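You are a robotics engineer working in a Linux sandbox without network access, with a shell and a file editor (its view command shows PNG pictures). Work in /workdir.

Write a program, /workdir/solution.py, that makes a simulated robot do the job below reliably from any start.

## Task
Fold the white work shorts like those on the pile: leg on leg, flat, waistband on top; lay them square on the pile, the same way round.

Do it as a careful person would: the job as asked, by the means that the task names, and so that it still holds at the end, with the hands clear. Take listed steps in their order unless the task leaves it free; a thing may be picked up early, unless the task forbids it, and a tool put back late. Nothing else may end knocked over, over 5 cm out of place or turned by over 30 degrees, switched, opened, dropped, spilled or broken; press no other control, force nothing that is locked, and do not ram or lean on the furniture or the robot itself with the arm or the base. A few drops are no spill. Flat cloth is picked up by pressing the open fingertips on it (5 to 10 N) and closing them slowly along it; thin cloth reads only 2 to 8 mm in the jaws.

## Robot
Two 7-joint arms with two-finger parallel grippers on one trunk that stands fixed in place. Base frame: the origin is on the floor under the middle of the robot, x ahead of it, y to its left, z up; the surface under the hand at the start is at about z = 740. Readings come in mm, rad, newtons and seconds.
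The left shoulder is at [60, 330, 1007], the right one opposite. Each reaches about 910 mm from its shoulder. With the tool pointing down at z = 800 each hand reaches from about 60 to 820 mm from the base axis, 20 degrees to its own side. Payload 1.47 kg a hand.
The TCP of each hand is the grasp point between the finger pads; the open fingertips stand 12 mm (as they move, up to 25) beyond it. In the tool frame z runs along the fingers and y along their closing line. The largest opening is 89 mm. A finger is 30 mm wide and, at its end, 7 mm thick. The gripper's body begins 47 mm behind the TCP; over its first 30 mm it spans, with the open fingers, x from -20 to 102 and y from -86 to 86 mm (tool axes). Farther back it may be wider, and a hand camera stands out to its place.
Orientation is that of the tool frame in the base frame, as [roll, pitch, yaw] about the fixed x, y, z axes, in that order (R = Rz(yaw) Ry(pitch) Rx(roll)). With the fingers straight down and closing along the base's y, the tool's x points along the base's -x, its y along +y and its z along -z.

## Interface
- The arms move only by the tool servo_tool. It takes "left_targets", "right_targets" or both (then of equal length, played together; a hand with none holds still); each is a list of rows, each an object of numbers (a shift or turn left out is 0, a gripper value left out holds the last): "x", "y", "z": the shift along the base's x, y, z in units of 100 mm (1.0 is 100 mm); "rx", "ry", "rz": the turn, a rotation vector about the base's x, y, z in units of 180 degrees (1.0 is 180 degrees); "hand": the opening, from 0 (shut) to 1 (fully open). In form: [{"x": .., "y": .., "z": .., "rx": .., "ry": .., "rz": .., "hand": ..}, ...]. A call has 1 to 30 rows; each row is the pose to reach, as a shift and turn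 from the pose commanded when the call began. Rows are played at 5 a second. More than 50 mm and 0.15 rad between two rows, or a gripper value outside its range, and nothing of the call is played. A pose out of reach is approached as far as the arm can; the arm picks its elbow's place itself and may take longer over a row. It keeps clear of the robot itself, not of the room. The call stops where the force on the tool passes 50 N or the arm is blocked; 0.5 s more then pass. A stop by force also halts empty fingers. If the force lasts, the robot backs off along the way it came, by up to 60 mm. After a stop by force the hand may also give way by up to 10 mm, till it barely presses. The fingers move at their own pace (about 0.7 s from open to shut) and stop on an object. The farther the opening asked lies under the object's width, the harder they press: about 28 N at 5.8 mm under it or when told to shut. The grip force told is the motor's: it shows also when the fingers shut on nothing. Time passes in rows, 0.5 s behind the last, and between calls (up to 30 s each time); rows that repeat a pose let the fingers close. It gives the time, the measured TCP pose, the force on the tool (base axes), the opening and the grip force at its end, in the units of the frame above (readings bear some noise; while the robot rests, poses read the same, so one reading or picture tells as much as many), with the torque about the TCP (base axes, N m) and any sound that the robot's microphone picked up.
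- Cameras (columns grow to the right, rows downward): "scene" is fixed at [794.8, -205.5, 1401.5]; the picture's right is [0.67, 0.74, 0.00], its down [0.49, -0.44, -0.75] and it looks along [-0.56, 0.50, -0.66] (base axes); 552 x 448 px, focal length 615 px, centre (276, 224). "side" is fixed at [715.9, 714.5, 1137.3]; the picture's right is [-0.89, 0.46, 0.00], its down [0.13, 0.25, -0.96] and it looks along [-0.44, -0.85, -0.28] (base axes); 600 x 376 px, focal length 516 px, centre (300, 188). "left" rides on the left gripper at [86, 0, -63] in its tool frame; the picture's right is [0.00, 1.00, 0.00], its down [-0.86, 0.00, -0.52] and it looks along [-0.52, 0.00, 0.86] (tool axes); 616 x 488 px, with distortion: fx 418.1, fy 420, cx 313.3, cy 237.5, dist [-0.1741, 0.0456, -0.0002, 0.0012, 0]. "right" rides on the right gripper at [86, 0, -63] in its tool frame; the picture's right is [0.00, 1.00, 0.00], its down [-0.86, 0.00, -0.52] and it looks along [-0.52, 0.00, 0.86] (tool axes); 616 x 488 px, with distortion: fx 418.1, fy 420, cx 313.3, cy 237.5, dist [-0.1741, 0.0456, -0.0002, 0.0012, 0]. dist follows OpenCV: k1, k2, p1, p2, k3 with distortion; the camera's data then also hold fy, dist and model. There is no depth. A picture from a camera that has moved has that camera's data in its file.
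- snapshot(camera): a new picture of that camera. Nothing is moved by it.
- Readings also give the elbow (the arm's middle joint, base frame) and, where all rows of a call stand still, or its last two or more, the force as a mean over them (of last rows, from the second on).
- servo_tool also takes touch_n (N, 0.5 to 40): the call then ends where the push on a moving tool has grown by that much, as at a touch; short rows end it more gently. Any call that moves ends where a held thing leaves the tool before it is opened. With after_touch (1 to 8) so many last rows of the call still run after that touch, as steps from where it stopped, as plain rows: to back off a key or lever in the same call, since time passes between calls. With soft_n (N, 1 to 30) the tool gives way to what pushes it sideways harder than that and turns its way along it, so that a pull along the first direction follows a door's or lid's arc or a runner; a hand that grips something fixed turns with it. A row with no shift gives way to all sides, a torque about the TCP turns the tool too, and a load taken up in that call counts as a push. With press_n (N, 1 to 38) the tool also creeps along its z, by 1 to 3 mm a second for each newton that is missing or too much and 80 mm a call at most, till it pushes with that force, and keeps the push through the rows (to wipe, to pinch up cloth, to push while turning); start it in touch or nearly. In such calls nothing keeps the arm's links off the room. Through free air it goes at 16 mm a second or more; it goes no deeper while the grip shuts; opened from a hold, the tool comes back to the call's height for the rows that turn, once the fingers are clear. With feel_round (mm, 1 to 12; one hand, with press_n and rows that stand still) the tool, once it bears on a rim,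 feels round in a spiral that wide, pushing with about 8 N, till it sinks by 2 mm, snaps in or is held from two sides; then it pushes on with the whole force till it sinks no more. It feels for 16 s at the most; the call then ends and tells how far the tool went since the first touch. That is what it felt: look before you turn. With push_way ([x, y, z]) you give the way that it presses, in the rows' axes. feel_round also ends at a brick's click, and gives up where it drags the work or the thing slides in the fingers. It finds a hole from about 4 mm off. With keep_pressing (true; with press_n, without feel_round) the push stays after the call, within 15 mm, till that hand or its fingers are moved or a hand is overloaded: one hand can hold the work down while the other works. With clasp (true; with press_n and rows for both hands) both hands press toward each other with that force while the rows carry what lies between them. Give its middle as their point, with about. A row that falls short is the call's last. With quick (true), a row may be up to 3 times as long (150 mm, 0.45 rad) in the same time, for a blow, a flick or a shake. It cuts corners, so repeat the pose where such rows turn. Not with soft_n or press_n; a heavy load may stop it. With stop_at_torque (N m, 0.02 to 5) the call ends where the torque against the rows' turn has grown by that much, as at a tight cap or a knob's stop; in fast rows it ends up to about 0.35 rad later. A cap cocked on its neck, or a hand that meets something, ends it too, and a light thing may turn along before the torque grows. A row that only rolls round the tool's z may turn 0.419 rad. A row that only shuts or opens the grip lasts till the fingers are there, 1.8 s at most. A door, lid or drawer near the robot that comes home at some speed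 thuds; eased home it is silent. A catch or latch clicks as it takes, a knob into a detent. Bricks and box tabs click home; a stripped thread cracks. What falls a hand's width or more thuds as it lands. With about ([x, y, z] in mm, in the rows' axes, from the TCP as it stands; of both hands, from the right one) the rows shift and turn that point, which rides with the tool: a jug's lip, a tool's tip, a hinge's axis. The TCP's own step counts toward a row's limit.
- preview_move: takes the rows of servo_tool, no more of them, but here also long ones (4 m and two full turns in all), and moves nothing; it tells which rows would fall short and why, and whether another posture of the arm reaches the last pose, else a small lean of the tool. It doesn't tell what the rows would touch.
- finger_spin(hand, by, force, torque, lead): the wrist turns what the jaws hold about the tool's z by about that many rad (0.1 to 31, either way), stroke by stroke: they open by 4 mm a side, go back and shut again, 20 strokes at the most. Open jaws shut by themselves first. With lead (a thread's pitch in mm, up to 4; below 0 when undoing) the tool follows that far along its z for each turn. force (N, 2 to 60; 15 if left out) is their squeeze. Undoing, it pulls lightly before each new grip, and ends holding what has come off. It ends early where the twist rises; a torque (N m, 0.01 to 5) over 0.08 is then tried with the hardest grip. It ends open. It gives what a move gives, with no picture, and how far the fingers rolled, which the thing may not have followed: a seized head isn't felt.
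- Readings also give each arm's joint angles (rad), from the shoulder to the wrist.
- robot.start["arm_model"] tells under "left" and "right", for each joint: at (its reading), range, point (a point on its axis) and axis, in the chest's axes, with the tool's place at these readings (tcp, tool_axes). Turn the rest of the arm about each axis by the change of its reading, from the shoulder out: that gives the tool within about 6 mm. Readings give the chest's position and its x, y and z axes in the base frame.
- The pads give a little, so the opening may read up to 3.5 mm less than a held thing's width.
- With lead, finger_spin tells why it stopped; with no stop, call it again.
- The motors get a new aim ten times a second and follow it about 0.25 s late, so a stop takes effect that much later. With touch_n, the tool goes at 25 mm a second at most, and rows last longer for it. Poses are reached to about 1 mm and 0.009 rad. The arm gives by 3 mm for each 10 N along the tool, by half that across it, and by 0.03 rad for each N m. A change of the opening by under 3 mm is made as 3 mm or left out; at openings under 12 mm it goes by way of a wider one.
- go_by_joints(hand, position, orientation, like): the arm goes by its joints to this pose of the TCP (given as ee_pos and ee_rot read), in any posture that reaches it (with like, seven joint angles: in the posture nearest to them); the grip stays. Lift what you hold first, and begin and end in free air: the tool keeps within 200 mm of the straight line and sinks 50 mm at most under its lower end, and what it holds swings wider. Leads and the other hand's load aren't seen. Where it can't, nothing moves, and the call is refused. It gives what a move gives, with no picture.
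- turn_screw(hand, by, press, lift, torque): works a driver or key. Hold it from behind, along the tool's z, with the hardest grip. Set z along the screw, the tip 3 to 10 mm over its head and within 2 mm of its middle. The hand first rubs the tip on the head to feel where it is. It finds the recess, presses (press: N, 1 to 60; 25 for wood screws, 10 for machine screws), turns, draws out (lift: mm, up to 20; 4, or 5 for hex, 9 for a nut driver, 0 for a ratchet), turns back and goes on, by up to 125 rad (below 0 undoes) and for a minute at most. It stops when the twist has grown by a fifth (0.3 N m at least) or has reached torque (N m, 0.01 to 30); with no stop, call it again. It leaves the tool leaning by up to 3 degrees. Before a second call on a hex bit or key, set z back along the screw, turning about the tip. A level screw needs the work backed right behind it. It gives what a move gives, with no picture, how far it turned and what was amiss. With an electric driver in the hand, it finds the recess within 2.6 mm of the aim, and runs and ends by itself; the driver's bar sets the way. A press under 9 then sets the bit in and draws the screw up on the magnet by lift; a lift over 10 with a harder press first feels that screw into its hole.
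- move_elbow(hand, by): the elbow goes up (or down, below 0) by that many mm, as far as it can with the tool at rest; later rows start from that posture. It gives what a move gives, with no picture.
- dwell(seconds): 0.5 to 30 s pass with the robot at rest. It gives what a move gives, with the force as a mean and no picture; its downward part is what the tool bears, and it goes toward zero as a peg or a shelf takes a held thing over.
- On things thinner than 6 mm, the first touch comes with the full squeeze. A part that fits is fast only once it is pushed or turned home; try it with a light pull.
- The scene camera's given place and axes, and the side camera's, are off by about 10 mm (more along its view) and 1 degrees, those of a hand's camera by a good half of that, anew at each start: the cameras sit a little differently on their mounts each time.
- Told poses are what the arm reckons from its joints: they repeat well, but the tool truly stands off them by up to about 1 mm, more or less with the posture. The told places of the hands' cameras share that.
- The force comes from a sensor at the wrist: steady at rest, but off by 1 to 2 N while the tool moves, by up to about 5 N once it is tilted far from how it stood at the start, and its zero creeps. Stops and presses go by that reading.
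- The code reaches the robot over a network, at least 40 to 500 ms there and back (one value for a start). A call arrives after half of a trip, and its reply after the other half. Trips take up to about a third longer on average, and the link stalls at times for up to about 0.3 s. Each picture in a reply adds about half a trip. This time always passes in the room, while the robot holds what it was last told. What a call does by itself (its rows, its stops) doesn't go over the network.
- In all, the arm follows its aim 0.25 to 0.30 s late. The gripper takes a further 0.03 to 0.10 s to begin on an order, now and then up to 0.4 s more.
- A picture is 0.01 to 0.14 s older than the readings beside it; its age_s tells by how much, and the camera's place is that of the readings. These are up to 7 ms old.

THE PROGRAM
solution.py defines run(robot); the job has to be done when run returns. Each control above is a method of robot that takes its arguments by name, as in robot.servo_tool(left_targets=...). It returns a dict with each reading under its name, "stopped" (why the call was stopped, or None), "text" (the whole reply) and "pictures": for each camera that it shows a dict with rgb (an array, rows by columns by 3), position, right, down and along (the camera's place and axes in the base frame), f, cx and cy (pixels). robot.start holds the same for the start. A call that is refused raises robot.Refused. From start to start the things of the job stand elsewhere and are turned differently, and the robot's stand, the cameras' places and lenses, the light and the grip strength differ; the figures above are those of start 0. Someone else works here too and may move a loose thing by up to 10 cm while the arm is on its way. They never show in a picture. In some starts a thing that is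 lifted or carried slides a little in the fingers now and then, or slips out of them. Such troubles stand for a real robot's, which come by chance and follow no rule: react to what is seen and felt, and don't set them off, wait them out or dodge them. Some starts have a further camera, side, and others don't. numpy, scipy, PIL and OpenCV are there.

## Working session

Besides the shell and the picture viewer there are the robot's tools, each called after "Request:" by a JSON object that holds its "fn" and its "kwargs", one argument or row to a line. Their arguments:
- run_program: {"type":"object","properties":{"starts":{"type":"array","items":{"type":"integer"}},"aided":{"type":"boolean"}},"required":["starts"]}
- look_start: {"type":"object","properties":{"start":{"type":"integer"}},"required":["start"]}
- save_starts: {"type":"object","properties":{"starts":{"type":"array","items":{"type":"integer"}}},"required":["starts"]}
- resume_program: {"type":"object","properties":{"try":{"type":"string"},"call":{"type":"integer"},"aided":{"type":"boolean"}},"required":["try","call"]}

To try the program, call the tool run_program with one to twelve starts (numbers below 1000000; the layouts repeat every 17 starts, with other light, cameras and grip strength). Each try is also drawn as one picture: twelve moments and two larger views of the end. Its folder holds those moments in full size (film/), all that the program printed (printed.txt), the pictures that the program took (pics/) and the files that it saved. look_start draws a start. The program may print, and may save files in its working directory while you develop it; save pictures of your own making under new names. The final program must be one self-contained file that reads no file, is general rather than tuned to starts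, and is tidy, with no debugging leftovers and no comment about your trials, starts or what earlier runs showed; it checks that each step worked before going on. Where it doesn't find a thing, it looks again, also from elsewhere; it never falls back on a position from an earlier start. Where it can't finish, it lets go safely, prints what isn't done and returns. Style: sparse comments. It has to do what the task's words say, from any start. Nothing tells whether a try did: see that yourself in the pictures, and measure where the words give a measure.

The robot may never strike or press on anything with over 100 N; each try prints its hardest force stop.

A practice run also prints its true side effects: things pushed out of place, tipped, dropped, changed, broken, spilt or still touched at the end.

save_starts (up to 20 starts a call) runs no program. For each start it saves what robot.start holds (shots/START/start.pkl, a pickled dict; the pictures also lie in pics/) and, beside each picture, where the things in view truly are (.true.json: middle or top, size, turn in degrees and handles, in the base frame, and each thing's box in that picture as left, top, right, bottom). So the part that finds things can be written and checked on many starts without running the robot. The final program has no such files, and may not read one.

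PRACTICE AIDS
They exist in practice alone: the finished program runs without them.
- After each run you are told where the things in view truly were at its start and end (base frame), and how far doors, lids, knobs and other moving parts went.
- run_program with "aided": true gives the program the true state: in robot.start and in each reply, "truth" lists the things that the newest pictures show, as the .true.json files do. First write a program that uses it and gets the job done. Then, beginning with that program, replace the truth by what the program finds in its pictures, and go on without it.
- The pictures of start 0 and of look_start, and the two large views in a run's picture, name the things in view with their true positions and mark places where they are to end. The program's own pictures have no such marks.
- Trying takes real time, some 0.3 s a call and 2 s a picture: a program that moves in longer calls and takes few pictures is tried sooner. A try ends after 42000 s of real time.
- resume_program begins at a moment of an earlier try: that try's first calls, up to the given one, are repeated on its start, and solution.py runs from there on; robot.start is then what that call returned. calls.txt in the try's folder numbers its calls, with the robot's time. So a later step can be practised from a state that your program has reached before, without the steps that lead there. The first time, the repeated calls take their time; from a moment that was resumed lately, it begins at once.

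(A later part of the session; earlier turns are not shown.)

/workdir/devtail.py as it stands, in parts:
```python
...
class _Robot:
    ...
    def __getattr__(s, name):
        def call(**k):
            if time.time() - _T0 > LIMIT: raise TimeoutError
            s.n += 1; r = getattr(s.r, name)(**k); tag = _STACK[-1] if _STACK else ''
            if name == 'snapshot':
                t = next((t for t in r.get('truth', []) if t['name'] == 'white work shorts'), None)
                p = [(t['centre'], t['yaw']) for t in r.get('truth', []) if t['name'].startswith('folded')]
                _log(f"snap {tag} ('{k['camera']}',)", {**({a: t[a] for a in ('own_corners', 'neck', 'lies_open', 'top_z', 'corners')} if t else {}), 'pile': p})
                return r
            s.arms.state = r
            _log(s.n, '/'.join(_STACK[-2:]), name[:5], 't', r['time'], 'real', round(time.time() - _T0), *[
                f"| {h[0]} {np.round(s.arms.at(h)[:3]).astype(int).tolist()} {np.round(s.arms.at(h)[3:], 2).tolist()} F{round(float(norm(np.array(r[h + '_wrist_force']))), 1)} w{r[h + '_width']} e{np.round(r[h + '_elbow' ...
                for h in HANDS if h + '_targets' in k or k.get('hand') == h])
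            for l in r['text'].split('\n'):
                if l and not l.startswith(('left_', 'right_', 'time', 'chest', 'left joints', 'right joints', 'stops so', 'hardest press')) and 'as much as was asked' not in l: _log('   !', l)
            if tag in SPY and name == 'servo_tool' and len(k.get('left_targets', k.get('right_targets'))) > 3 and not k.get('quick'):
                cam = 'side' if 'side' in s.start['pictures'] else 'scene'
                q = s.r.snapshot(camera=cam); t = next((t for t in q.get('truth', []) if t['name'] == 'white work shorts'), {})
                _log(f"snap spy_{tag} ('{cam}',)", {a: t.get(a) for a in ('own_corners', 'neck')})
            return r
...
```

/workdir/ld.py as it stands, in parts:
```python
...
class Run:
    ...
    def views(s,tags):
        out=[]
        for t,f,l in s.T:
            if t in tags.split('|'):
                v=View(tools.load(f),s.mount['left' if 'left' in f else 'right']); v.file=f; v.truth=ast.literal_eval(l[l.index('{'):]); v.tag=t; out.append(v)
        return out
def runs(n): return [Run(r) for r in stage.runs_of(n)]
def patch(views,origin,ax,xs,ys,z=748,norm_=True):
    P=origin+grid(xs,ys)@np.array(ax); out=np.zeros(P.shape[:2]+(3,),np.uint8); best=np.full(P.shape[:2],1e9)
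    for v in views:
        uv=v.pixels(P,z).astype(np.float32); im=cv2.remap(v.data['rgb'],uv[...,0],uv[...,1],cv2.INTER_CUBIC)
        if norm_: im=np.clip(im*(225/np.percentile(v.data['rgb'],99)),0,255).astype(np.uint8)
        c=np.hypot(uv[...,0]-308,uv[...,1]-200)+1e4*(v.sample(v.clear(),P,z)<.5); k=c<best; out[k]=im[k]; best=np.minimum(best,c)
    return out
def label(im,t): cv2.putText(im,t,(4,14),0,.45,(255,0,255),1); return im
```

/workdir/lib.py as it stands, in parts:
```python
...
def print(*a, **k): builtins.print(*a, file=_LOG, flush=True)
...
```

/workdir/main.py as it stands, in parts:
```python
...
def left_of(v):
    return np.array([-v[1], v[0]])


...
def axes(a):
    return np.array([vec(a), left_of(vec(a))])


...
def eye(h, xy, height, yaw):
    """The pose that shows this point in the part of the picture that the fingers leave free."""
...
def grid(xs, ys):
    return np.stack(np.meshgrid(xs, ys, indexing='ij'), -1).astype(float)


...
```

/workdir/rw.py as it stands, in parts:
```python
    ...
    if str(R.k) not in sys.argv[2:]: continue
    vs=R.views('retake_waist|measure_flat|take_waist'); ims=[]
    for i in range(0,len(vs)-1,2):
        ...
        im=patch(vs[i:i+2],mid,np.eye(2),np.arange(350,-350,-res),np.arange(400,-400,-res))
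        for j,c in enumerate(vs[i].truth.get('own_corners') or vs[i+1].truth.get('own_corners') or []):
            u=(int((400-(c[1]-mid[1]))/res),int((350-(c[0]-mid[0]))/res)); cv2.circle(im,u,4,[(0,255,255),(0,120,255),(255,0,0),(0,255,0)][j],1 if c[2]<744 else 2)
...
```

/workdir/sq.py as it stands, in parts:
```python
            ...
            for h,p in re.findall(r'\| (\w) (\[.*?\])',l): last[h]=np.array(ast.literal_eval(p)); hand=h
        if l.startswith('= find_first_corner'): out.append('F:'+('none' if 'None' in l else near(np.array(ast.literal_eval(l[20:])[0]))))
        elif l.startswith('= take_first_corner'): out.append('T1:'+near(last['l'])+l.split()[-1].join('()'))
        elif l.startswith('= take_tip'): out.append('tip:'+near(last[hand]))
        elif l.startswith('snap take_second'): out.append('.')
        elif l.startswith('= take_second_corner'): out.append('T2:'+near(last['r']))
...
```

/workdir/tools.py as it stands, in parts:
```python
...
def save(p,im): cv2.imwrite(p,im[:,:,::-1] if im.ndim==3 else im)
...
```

View /workdir/pics/s2.png

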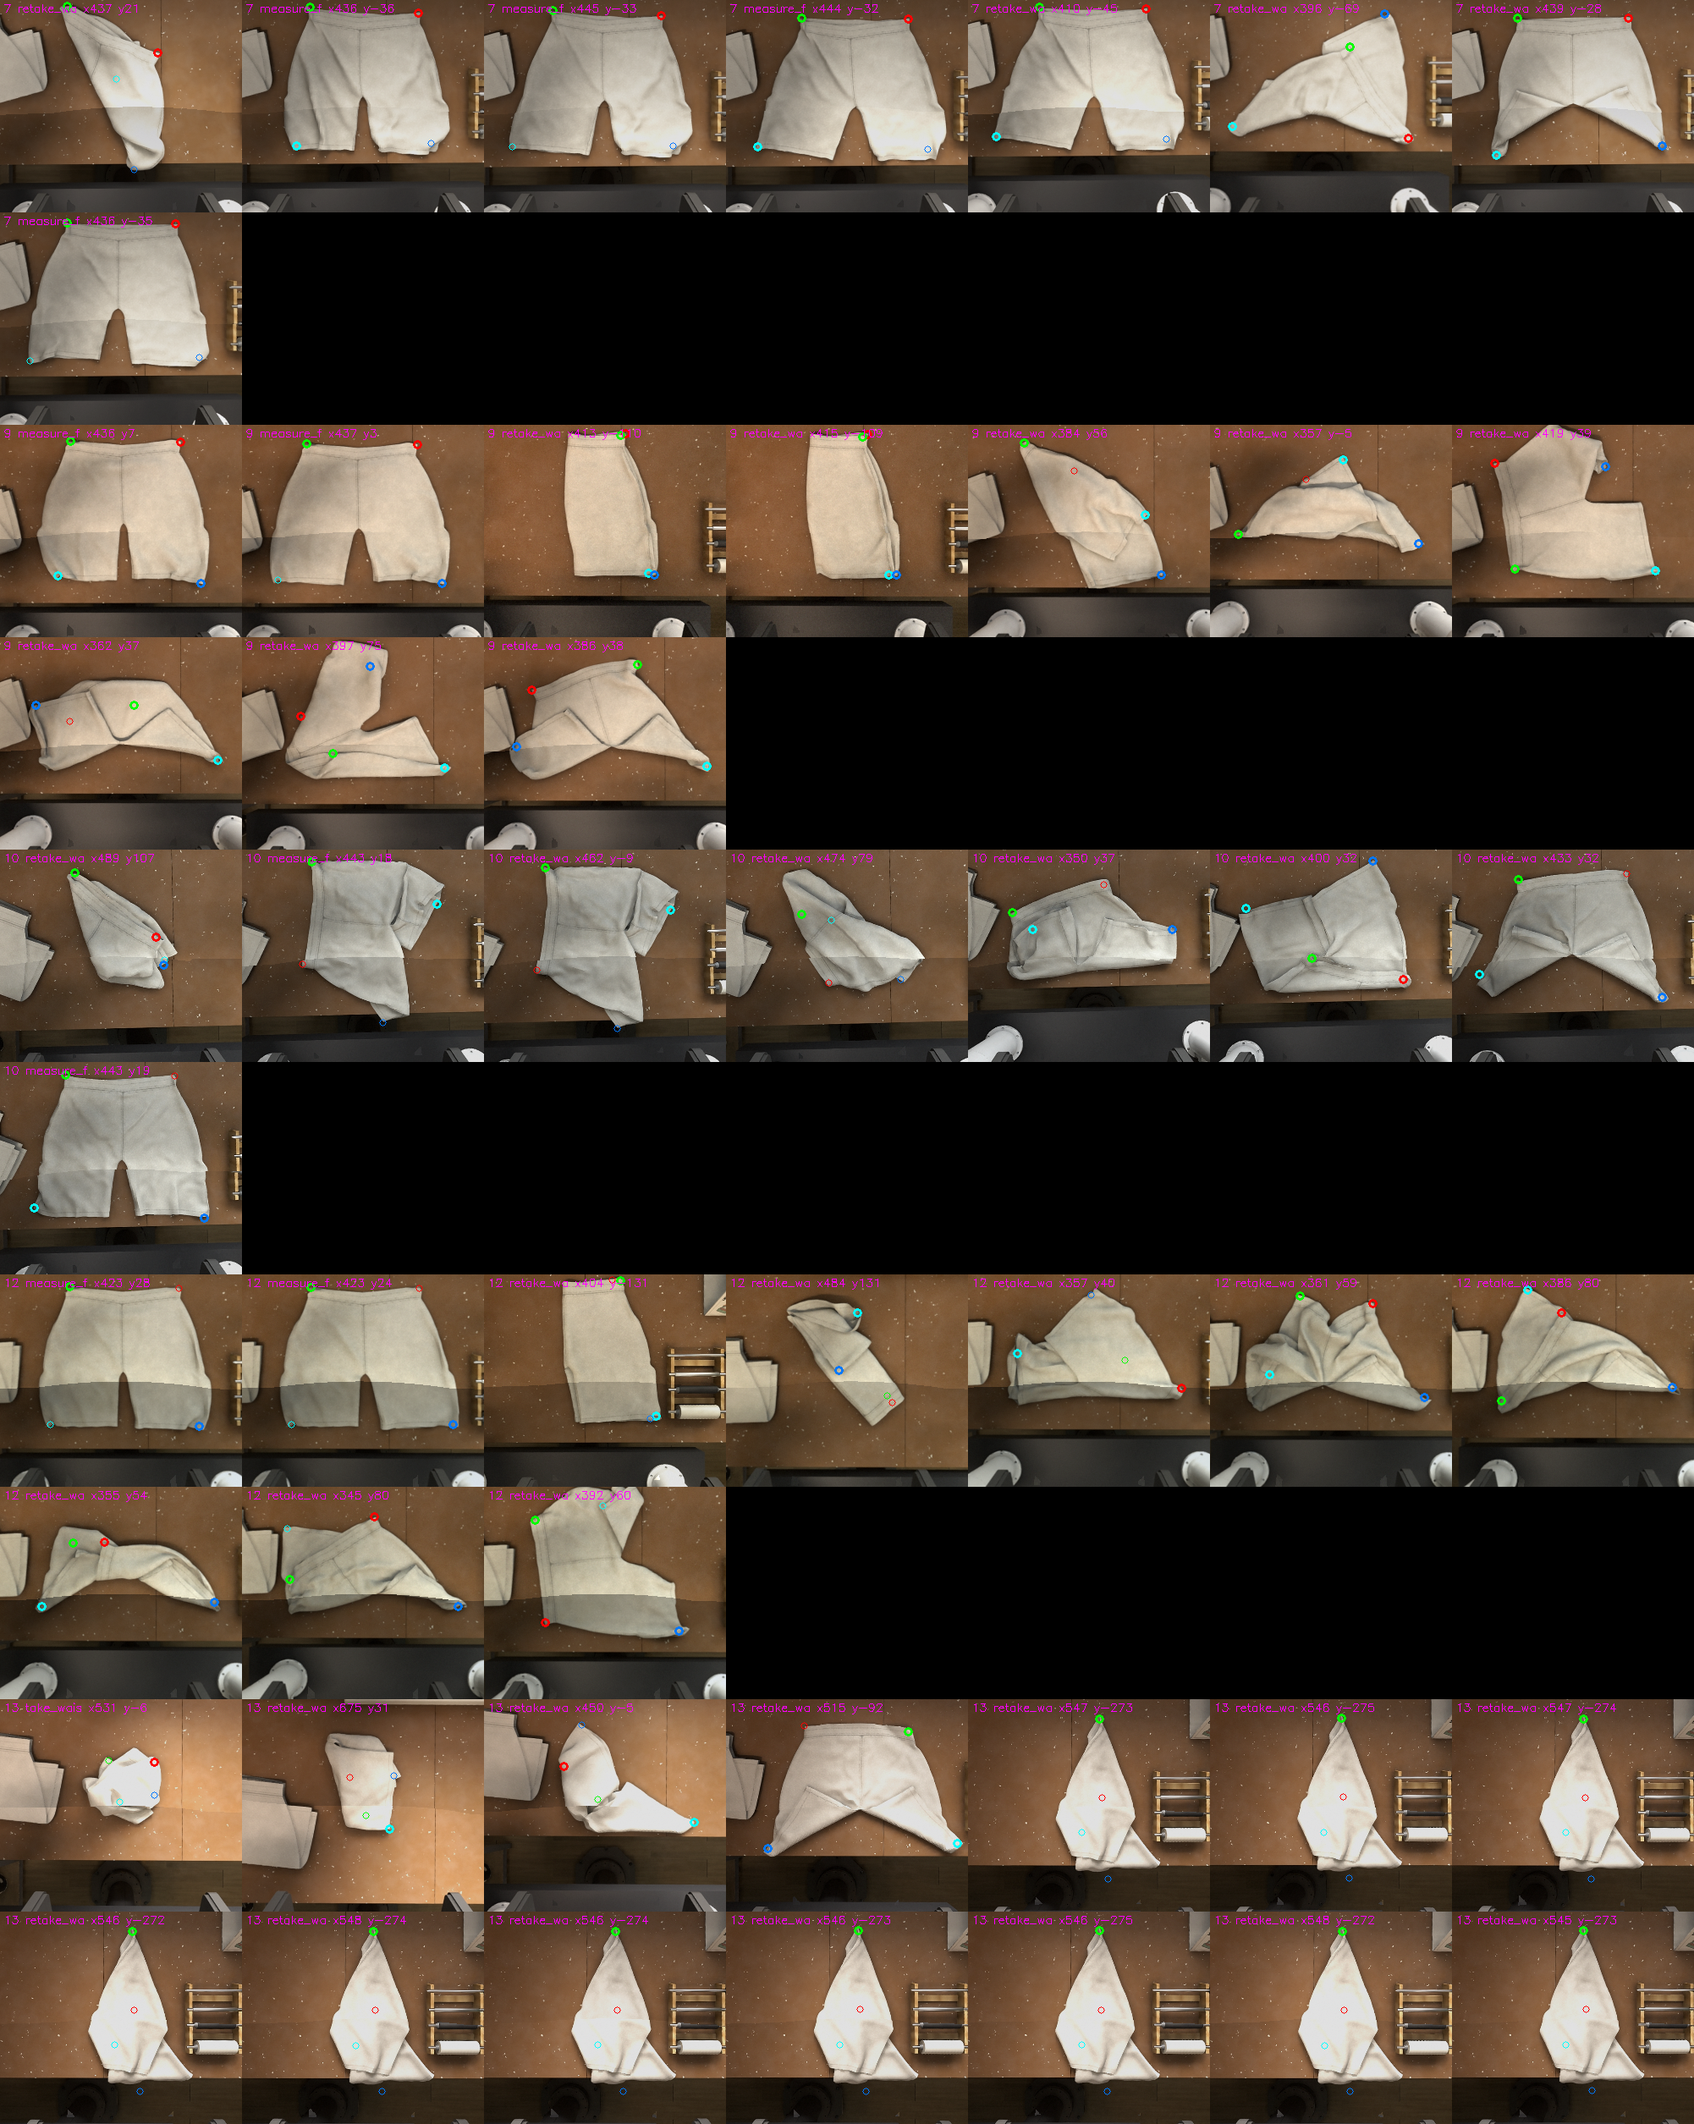

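View /workdir/pics/s1.png

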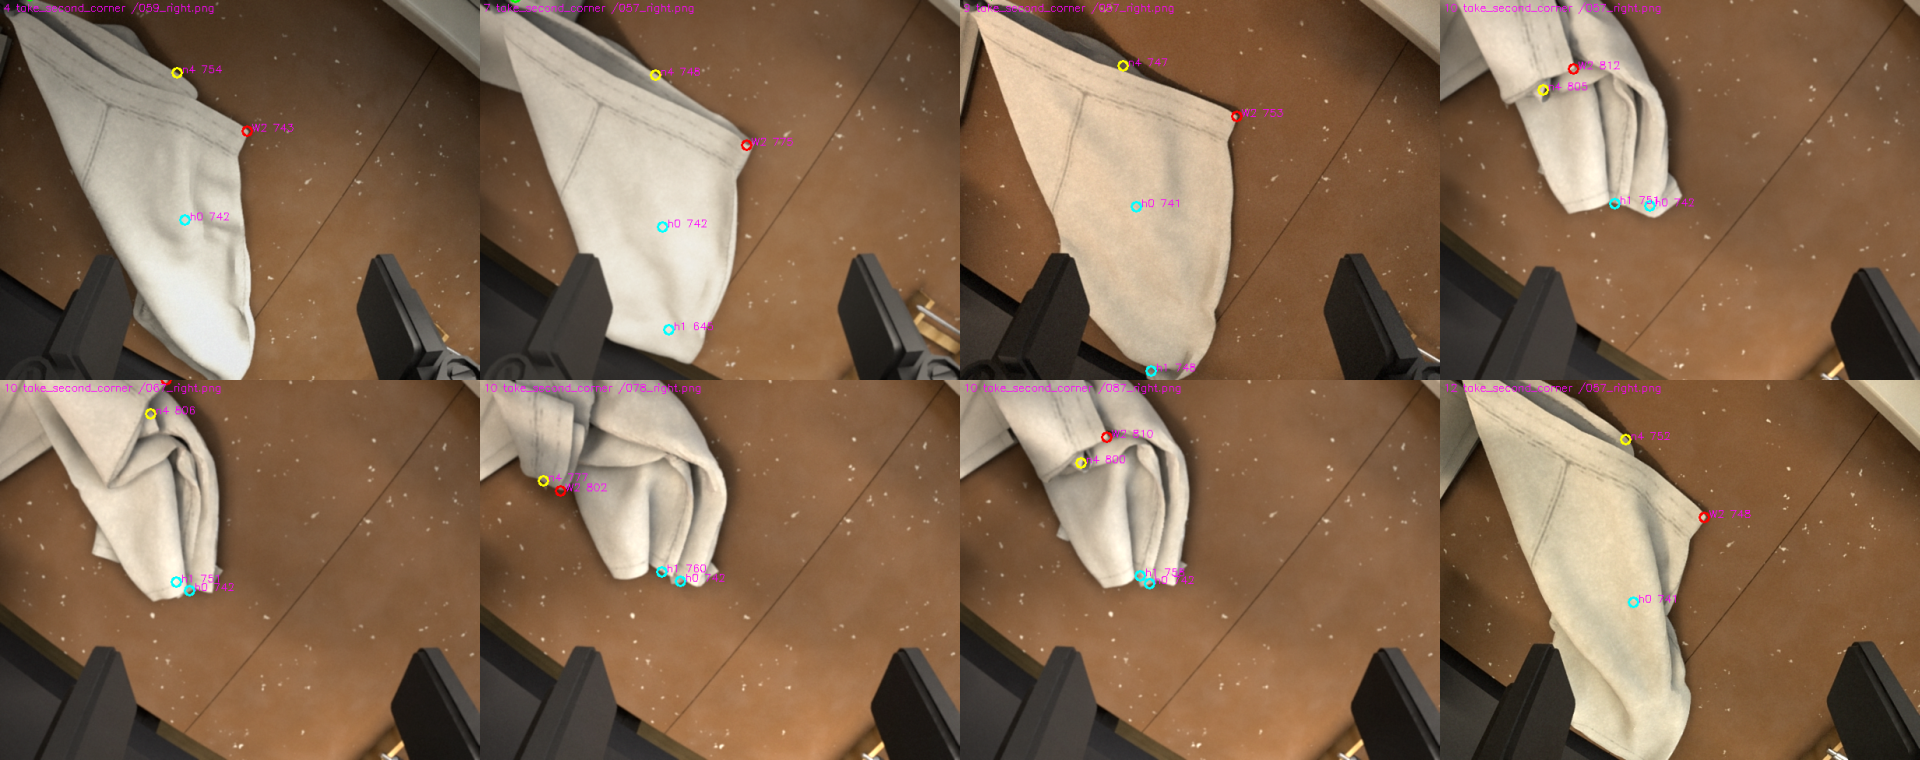

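```bash
cd /workdir && cat > fp.py <<'E'
import sys
from ld import *
ims=[]
for n in sys.argv[1].split(','):
  for R in runs(n):
    L=R.log.split('\n'); i=next((i for i,l in enumerate(L) if l.startswith('= take_first_corner')),None)
    if i is None: continue
    rows=[l for l in L[:i] if 'take_first_corner/take' in l][-2:]
    p,o=[np.array(ast.literal_eval(x)) for x in re.search(r'\| l (\[.*?\]) (\[.*?\])',rows[0]).groups()]
    w=re.search(r' w(\S+)',rows[1])[1]; z=re.search(r'\| l \[.*?, .*?, (\d+)',rows[1])[1]
    tip,band,seam=map(np.array,ast.literal_eval(next(l for l in L if l.startswith('= find_first_corner'))[20:]))
    vs=R.views('inspect'); k=sum(l.startswith('snap inspect') for l in L[:i]); v=vs[k-1]
    c=p[:2]+25*o[1:]; A=np.array([-seam,-left_of(seam)]); res=.5
    im=patch([v],tip,A,np.arange(30,-100,-res),np.arange(30,-100,-res),746)
    px=lambda q:tuple(int(x) for x in ((30-(q-tip)@A[1])/res,(30-(q-tip)@A[0])/res))
    X,Y=axes(o[0])
    for s in (1,-1): cv2.polylines(im,[np.array([px(c+a*15*X+s*b*Y) for a,b in ((1,24.5),(1,31.5),(-1,31.5),(-1,24.5))])],True,(255,0,0),1)
    W=np.array(v.truth['own_corners'][3][:2]); cv2.circle(im,px(W),3,(0,255,0),1)
    t=next(l for l in L[i:] if l.startswith('snap take_second') or l.startswith('= INJ'))
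    lo=ast.literal_eval(t[t.index('{'):])['lies_open'] if '{' in t else -1
    d=(c-W)@np.array([band,seam]).T
    print(n,R.k,R.k%17,'spot from true corner band/seam',np.round(d,1),'w',w,'z',z,'open',lo,'yaw',o[0])
    if n in ('012','013'): ims.append(label(im,f'{R.k} open {lo} w{w}'))
tools.save('pics/s1.png',tools.grid(ims,7,260,260))
E
python3 fp.py 011,012,013
```

```text
011 23 6 spot from true corner band/seam [-3.2  2.8] w 3.2 z 768 open 0.46 yaw 0.91
011 24 7 spot from true corner band/seam [-6.   2.9] w 3.1 z 768 open 0.45 yaw 0.54
011 29 12 spot from true corner band/seam [-4.9  2.9] w 3.2 z 768 open 0.46 yaw 0.76
011 30 13 spot from true corner band/seam [-4.7  4.3] w 3.1 z 768 open 0.37 yaw 1.05
011 31 14 spot from true corner band/seam [-2.   3.6] w 2.9 z 769 open 0.47 yaw 0.52
011 34 0 spot from true corner band/seam [-5.4  2.7] w 3.2 z 769 open 0.45 yaw 0.65
011 37 3 spot from true corner band/seam [-8.8  1.8] w 2.8 z 771 open 0.45 yaw -1.67
011 38 4 spot from true corner band/seam [-4.4  1.2] w 3.3 z 768 open 0.43 yaw 0.98
011 39 5 spot from true corner band/seam [-3.6  5.3] w 3.6 z 768 open 0.44 yaw 0.8
011 43 9 spot from true corner band/seam [-3.3  4.2] w 2.7 z 769 open 0.45 yaw 0.5
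011 45 11 spot from true corner band/seam [-6.   1.2] w 2.9 z 771 open 0.45 yaw -1.48
011 50 16 spot from true corner band/seam [-3.   4.2] w 2.9 z 768 open 0.39 yaw 0.65
012 35 1 spot from true corner band/seam [-4.4  2.8] w 3.2 z 768 open 0.43 yaw 1.07
012 36 2 spot from true corner band/seam [-2.2  4.7] w 3.2 z 769 open 0.21 yaw 1.09
012 41 7 spot from true corner band/seam [-4.3  3.8] w 3.2 z 768 open 0.46 yaw 0.54
012 42 8 spot from true corner band/seam [-4.7  2.8] w 3.2 z 768 open 0.47 yaw 0.52
012 44 10 spot from true corner band/seam [-4.7  2.5] w 3.1 z 768 open 0.42 yaw 1.36
012 47 13 spot from true corner band/seam [-3.   3.2] w 3.1 z 768 open 0.4 yaw 1.07
012 49 15 spot from true corner band/seam [-6.6  3.4] w 3.2 z 768 open 0.44 yaw 1.33
012 54 3 spot from true corner band/seam [-5.1  0.2] w 2.8 z 771 open 0.51 yaw -1.67
012 55 4 spot from true corner band/seam [-5.2  5.3] w 3.3 z 768 open 0.41 yaw 0.97
012 62 11 spot from true corner band/seam [-6.6  0.5] w 2.7 z 771 open 0.49 yaw -1.47
012 71 3 spot from true corner band/seam [-7.1  2.7] w 2.9 z 770 open 0.47 yaw -1.68
012 79 11 spot from true corner band/seam [-5.9  1.6] w 2.8 z 771 open 0.44 yaw -1.49
013 4 4 spot from true corner band/seam [-4.6  4.5] w 2.8 z 768 open 0.41 yaw 0.99
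013 6 6 spot from true corner band/seam [-3.7  2.2] w 3.2 z 768 open -1 yaw 0.9
013 7 7 spot from true corner band/seam [-3.5  4.1] w 3.2 z 768 open 0.45 yaw 0.57
013 9 9 spot from true corner band/seam [-4.5  2.8] w 3.2 z 768 open 0.47 yaw 0.53
013 10 10 spot from true corner band/seam [-0.6  2.2] w 3.2 z 770 open 0.22 yaw 1.36
013 12 12 spot from true corner band/seam [-3.2  3.8] w 2.7 z 768 open 0.44 yaw 0.74
013 14 14 spot from true corner band/seam [-3.3  4.2] w 2.7 z 768 open -1 yaw 0.5
```

View /workdir/pics/s1.png

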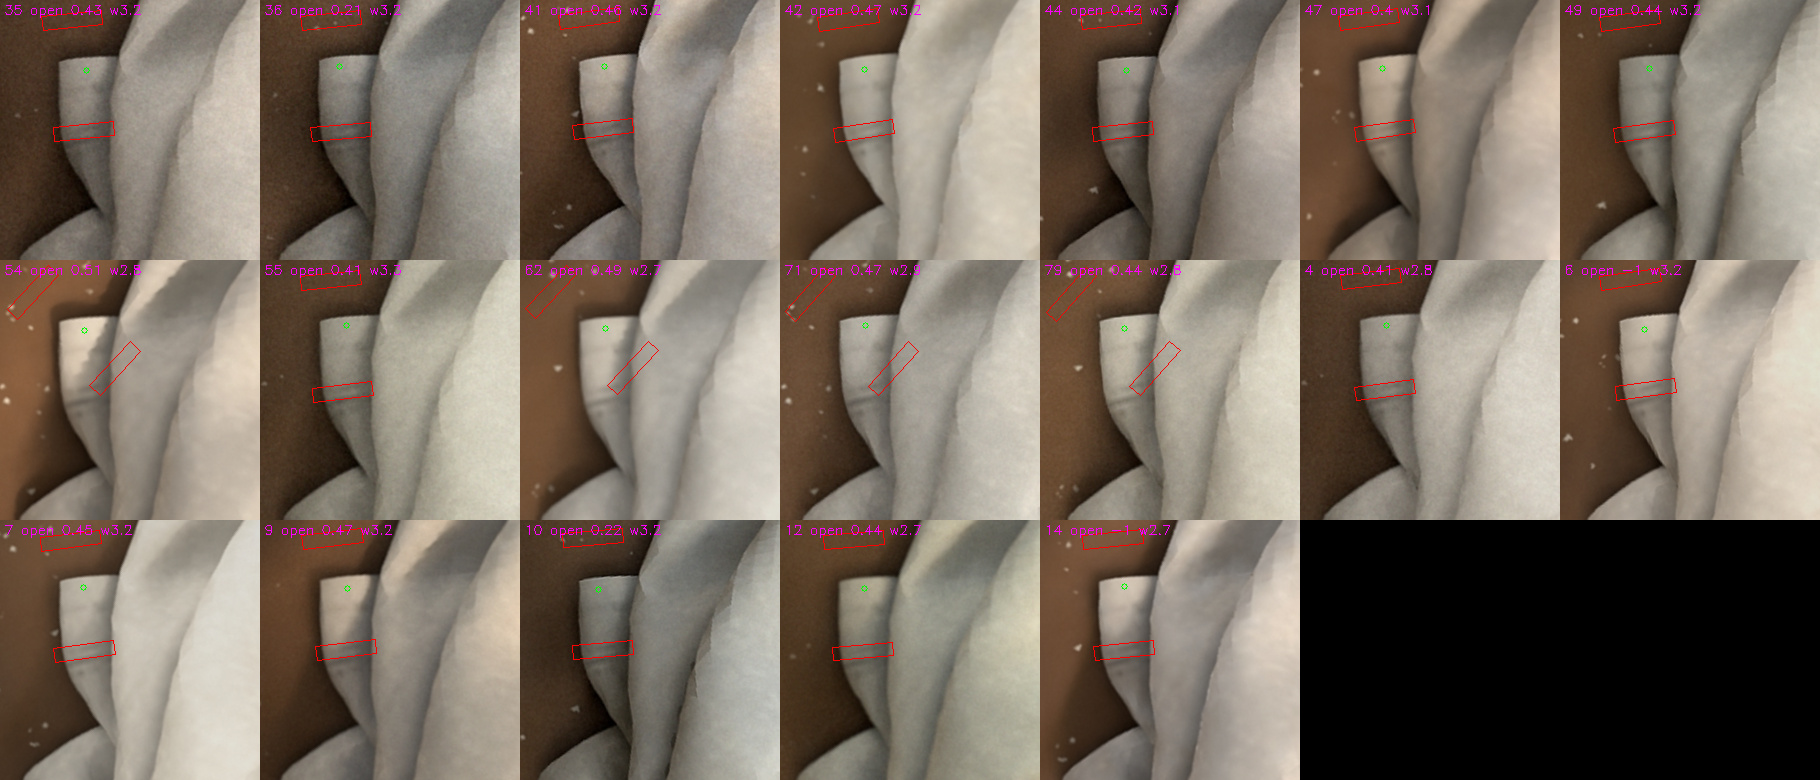

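```bash
cd /workdir && for k in 3 10 13 8; do echo "== $k"; grep -n -B3 -A1 "   !" runs/013_start$k/log.txt | grep -v "^[0-9]*-snap\|^--" | awk -v k=$k '{print}' | grep -v "touch\|hardest press" | grep -B3 -A1 "   !" | sed 's/real [0-9]* //; s/ e\[[^]]*\]//g' | cut -c1-290 | head -24; done
```

```text
== 3
107-= TROUBLE spread the cloth slipped out of the fingers
108-= TROUBLE fold the cloth slipped out of the fingers
109-76 let_go go_by t 152.0 | r [422, -421, 1215] [0.16, 0.4, 0.07] F1.8 w0.0 q[-0.3, -0.6, -0.0, 2.0, 0.2, 1.4, -0.5]
110:   ! stopped (right hand): the held thing left the tool; the commanded pose is now the measured one
111-= TROUBLE let_go an arm did not get through
== 10
79-53 take_waist/take_second_corner go_by t 94.9 | r [369, -450, 1150] [0.0, 0.5, 0.0] F0.4 w88.8 q[-0.6, -0.8, 0.0, 2.4, 0.3, 1.2, -0.6]
80-54 take_waist/take_second_corner servo t 96.2 | r [370, -450, 1150] [-0.01, 0.5, -0.0] F0.5 w88.8 q[-0.6, -0.8, 0.0, 2.4, 0.3, 1.2, -0.6]
81-55 take_second_corner/trail move_ t 97.2 | l [593, 373, 878] [1.12, -0.25, -0.44] F1.0 w3.2 q[-0.6, 0.6, 0.5, 1.5, 0.1, 1.4, 0.9]
82:   ! left hand out of reach, approached as far as the arm can: row 1
83-56 take_second_corner/trail servo t 103.8 | l [552, 101, 1122] [0.27, 0.0, 0.0] F2.3 w3.2 q[-1.9, -0.5, 1.9, 1.2, 0.5, 1.7, 0.4]
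282-192 take_tip/take go_by t 353.4 | l [486, 328, 892] [0.05, -0.0, -0.0] F0.5 w88.8 q[0.0, -0.0, -0.0, 2.3, 0.0, 0.9, 0.1]
283-193 take_tip/take servo t 354.6 | l [486, 328, 892] [0.06, 0.0, -0.0] F0.8 w48.8 q[0.0, -0.0, -0.0, 2.3, -0.0, 0.9, 0.1]
284-194 take_tip/take servo t 356.0 | l [488, 327, 795] [0.06, -0.0, 0.0] F1.2 w48.8 q[0.0, 0.2, -0.0, 2.4, 0.0, 0.6, 0.1]
285:   ! stopped in row 3 (left hand): the force on the tool passed its limit at 50 N (the readings are from after the stop); the commanded pose is now the measured one
286-195 take_tip/take servo t 357.0 | l [488, 327, 795] [0.06, -0.0, 0.0] F1.9 w48.8 q[0.0, 0.2, -0.0, 2.4, 0.0, 0.6, 0.1]
== 13
177-= retake_waist {left: -0.0, right: -0.0}
178-123 spread/lay_flat servo t 231.2 | l [324, 19, 1265] [-0.0, 0.2, 0.0] F1.2 w7.5 q[0.8, -0.1, 0.2, 1.4, -0.1, 1.8, 0.9] | r [320, -284, 1261] [-0.0, 0.2, -0.01] F1.2 w2.9 q[0.1, -0.7, 0.1, 1.8, -0.0, 1.8, 0.2]
179-124 spread/lay_flat servo t 233.5 | l [322, 52, 1267] [-0.01, 0.2, 0.01] F0.2 w0.0 q[0.8, -0.2, 0.1, 1.4, -0.1, 1.8, 0.8] | r [321, -316, 1265] [0.0, 0.2, -0.0] F2.3 w2.9 q[0.1, -0.7, -0.0, 1.8, -0.0, 1.8, 0.1]
180:   ! stopped in row 7 (left hand): the held thing left the tool; the commanded pose is now the measured one
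181-125 spread/lay_flat servo t 238.6 | l [818, 53, 784] [-0.0, 0.51, -0.18] F0.3 w0.0 q[0.4, 1.1, -0.0, 1.0, 0.1, 0.4, 0.3] | r [824, -313, 786] [-0.0, 0.3, 0.0] F0.7 w2.9 q[0.0, 1.1, -0.0, 1.0, 0.0, 0.8, 0.0]
206-144 take_tip/take go_by t 276.2 | r [370, -450, 1150] [-0.0, 0.5, 0.0] F1.3 w88.8 q[-0.6, -0.8, 0.0, 2.4, 0.3, 1.2, -0.6]
207-145 take_tip/take servo t 277.6 | r [370, -450, 1150] [0.0, 0.5, -0.0] F0.9 w88.8 q[-0.6, -0.8, 0.0, 2.4, 0.3, 1.2, -0.6]
208-147 take_tip/take servo t 282.2 | l [769, -223, 901] [-0.63, 0.85, -0.66] F0.4 w48.8 q[0.6, 1.5, 0.2, 0.4, -0.4, 0.2, 0.2]
209:   ! left hand out of reach, approached as far as the arm can: row 8 (row 8: the arm is stretched; short by 71.0 mm and 0.087 rad)
210-148 take_tip/take servo t 283.1 | l [769, -223, 901] [-0.63, 0.85, -0.66] F0.5 w48.8 q[0.6, 1.5, 0.2, 0.4, -0.4, 0.2, 0.2]
211:   ! left hand out of reach, approached as far as the arm can: row 1 (row 1: the arm is stretched; short by 42.0 mm and 0.105 rad)
212-= TROUBLE take the cloth is out of reach
233-161 take_tip/take go_by t 305.1 | r [370, -450, 1149] [-0.0, 0.5, 0.0] F0.9 w88.8 q[-0.6, -0.8, 0.0, 2.4, 0.3, 1.2, -0.6]
234-162 take_tip/take servo t 306.5 | r [370, -450, 1151] [-0.0, 0.5, -0.0] F0.7 w88.8 q[-0.6, -0.8, 0.0, 2.4, 0.3, 1.2, -0.6]
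235-164 take_tip/take servo t 311.7 | l [769, -224, 902] [-0.62, 0.86, -0.66] F0.6 w48.8 q[0.7, 1.5, 0.0, 0.4, -0.1, 0.2, 0.1]
236:   ! left hand out of reach, approached as far as the arm can: row 8 (row 8: the arm is stretched; short by 72.0 mm and 0.07 rad)
237-165 take_tip/take servo t 312.7 | l [769, -224, 902] [-0.62, 0.86, -0.66] F0.4 w48.8 q[0.7, 1.5, 0.0, 0.4, -0.1, 0.2, 0.1]
238:   ! left hand out of reach, approached as far as the arm can: row 1 (row 1: the arm is stretched; short by 42.0 mm and 0.105 rad)
239-= TROUBLE take the cloth is out of reach
260-178 take_tip/take go_by t 338.3 | r [370, -450, 1151] [-0.0, 0.5, 0.0] F1.1 w88.8 q[-0.6, -0.8, 0.0, 2.4, 0.3, 1.2, -0.6]
261-179 take_tip/take servo t 340.5 | r [369, -450, 1150] [0.0, 0.5, -0.01] F0.9 w88.8 q[-0.6, -0.8, 0.0, 2.4, 0.3, 1.2, -0.6]
262-181 take_tip/take servo t 345.0 | l [769, -223, 903] [-0.62, 0.85, -0.66] F0.7 w48.8 q[0.6, 1.5, 0.2, 0.4, -0.4, 0.2, 0.2]
263:   ! left hand out of reach, approached as far as the arm can: row 8 (row 8: the arm is stretched; short by 74.0 mm and 0.087 rad)
264-182 take_tip/take servo t 345.9 | l [769, -223, 903] [-0.62, 0.85, -0.66] F0.7 w48.8 q[0.6, 1.5, 0.2, 0.4, -0.4, 0.2, 0.2]
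== 8
270-= take None
271-= take_tip None
272-189 retake_waist/open_out move_ t 359.6 | l [299, 453, 767] [0.24, 0.0, -0.0] F2.3 w3.2 q[0.3, -0.3, -1.0, 2.9, -0.6, 0.4, 0.2]
273:   ! left hand out of reach, approached as far as the arm can: row 1
274-190 retake_waist/open_out servo t 362.9 | l [501, 384, 1280] [-0.38, 0.08, 0.01] F1.0 w3.2 q[0.5, 0.1, -0.7, 1.0, 0.1, 2.0, -0.6] | r [499, -120, 1275] [0.68, 0.18, 0.08] F3.4 w3.2 q[0.5, 0.1, -0.0, 1.1, -0.0, 1.8, -0.2]
312-= take None
313-= take_tip None
314-216 retake_waist/open_out move_ t 412.4 | l [313, 437, 768] [0.16, 0.0, -0.0] F2.8 w3.2 q[0.2, -0.2, -0.7, 2.9, -0.3, 0.4, -0.0]
315:   ! left hand out of reach, approached as far as the arm can: row 1
316-217 retake_waist/open_out servo t 415.8 | l [500, 384, 1280] [-0.33, 0.09, 0.01] F1.1 w3.2 q[0.3, 0.1, -0.5, 1.0, 0.1, 2.0, -0.5] | r [498, -120, 1275] [1.07, 0.18, 0.08] F3.8 w8.8 q[0.4, 0.1, 0.1, 1.1, -0.0, 1.8, -0.6]
354-= take None
355-= take_tip None
356-243 retake_waist/open_out servo t 469.2 | l [500, 344, 1282] [-0.05, 0.09, 0.01] F1.6 w3.6 q[-0.7, 0.1, 0.8, 1.0, -0.1, 2.0, -0.0] | r [497, -82, 1277] [-0.12, 0.21, 0.12] F0.9 w0.0 q[0.6, 0.1, -0.1, 1.0, 0.0, 1.7, 0.6]
357:   ! stopped in row 13 (right hand): the held thing left the tool; the commanded pose is now the measured one
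```

```bash
cd /workdir && cat > hz.py <<'E'
import sys
from ld import *
ims=[]
for a in sys.argv[1:]:
    n,k,idx,side=a.split(':'); R=Run(f'runs/{n}_start{k}'); vs=R.views('measure_flat')
    for i in map(int,idx.split(',')):
        v=vs[2*i:2*i+2]; C=np.array(v[1].truth['own_corners']); j=(np.argmin if side=='r' else np.argmax)(C[:2,1]); s=-1 if side=='r' else 1
        c=C[2:,:2].mean(0)+(-370,s*200); res=.9
        im=patch(v[1:],c,np.eye(2),np.arange(160,-160,-res),np.arange(160,-160,-res))
        cv2.circle(im,(int((160-(C[j,1]-c[1]))/res),int((160-(C[j,0]-c[0]))/res)),4,(0,120,255),1)
        ims.append(label(im,f'{n} {k} #{i} z{C[j,2]:.0f}'))
tools.save('pics/s1.png',tools.grid(ims,5,356,356))
E
python3 hz.py 013:0:0,1,2:r 013:8:0,1:r 013:7:0,2,3:r 012:62:0,1,2,3:r 012:35:0,1:r 013:4:0:r
```

```text
(no output)
```

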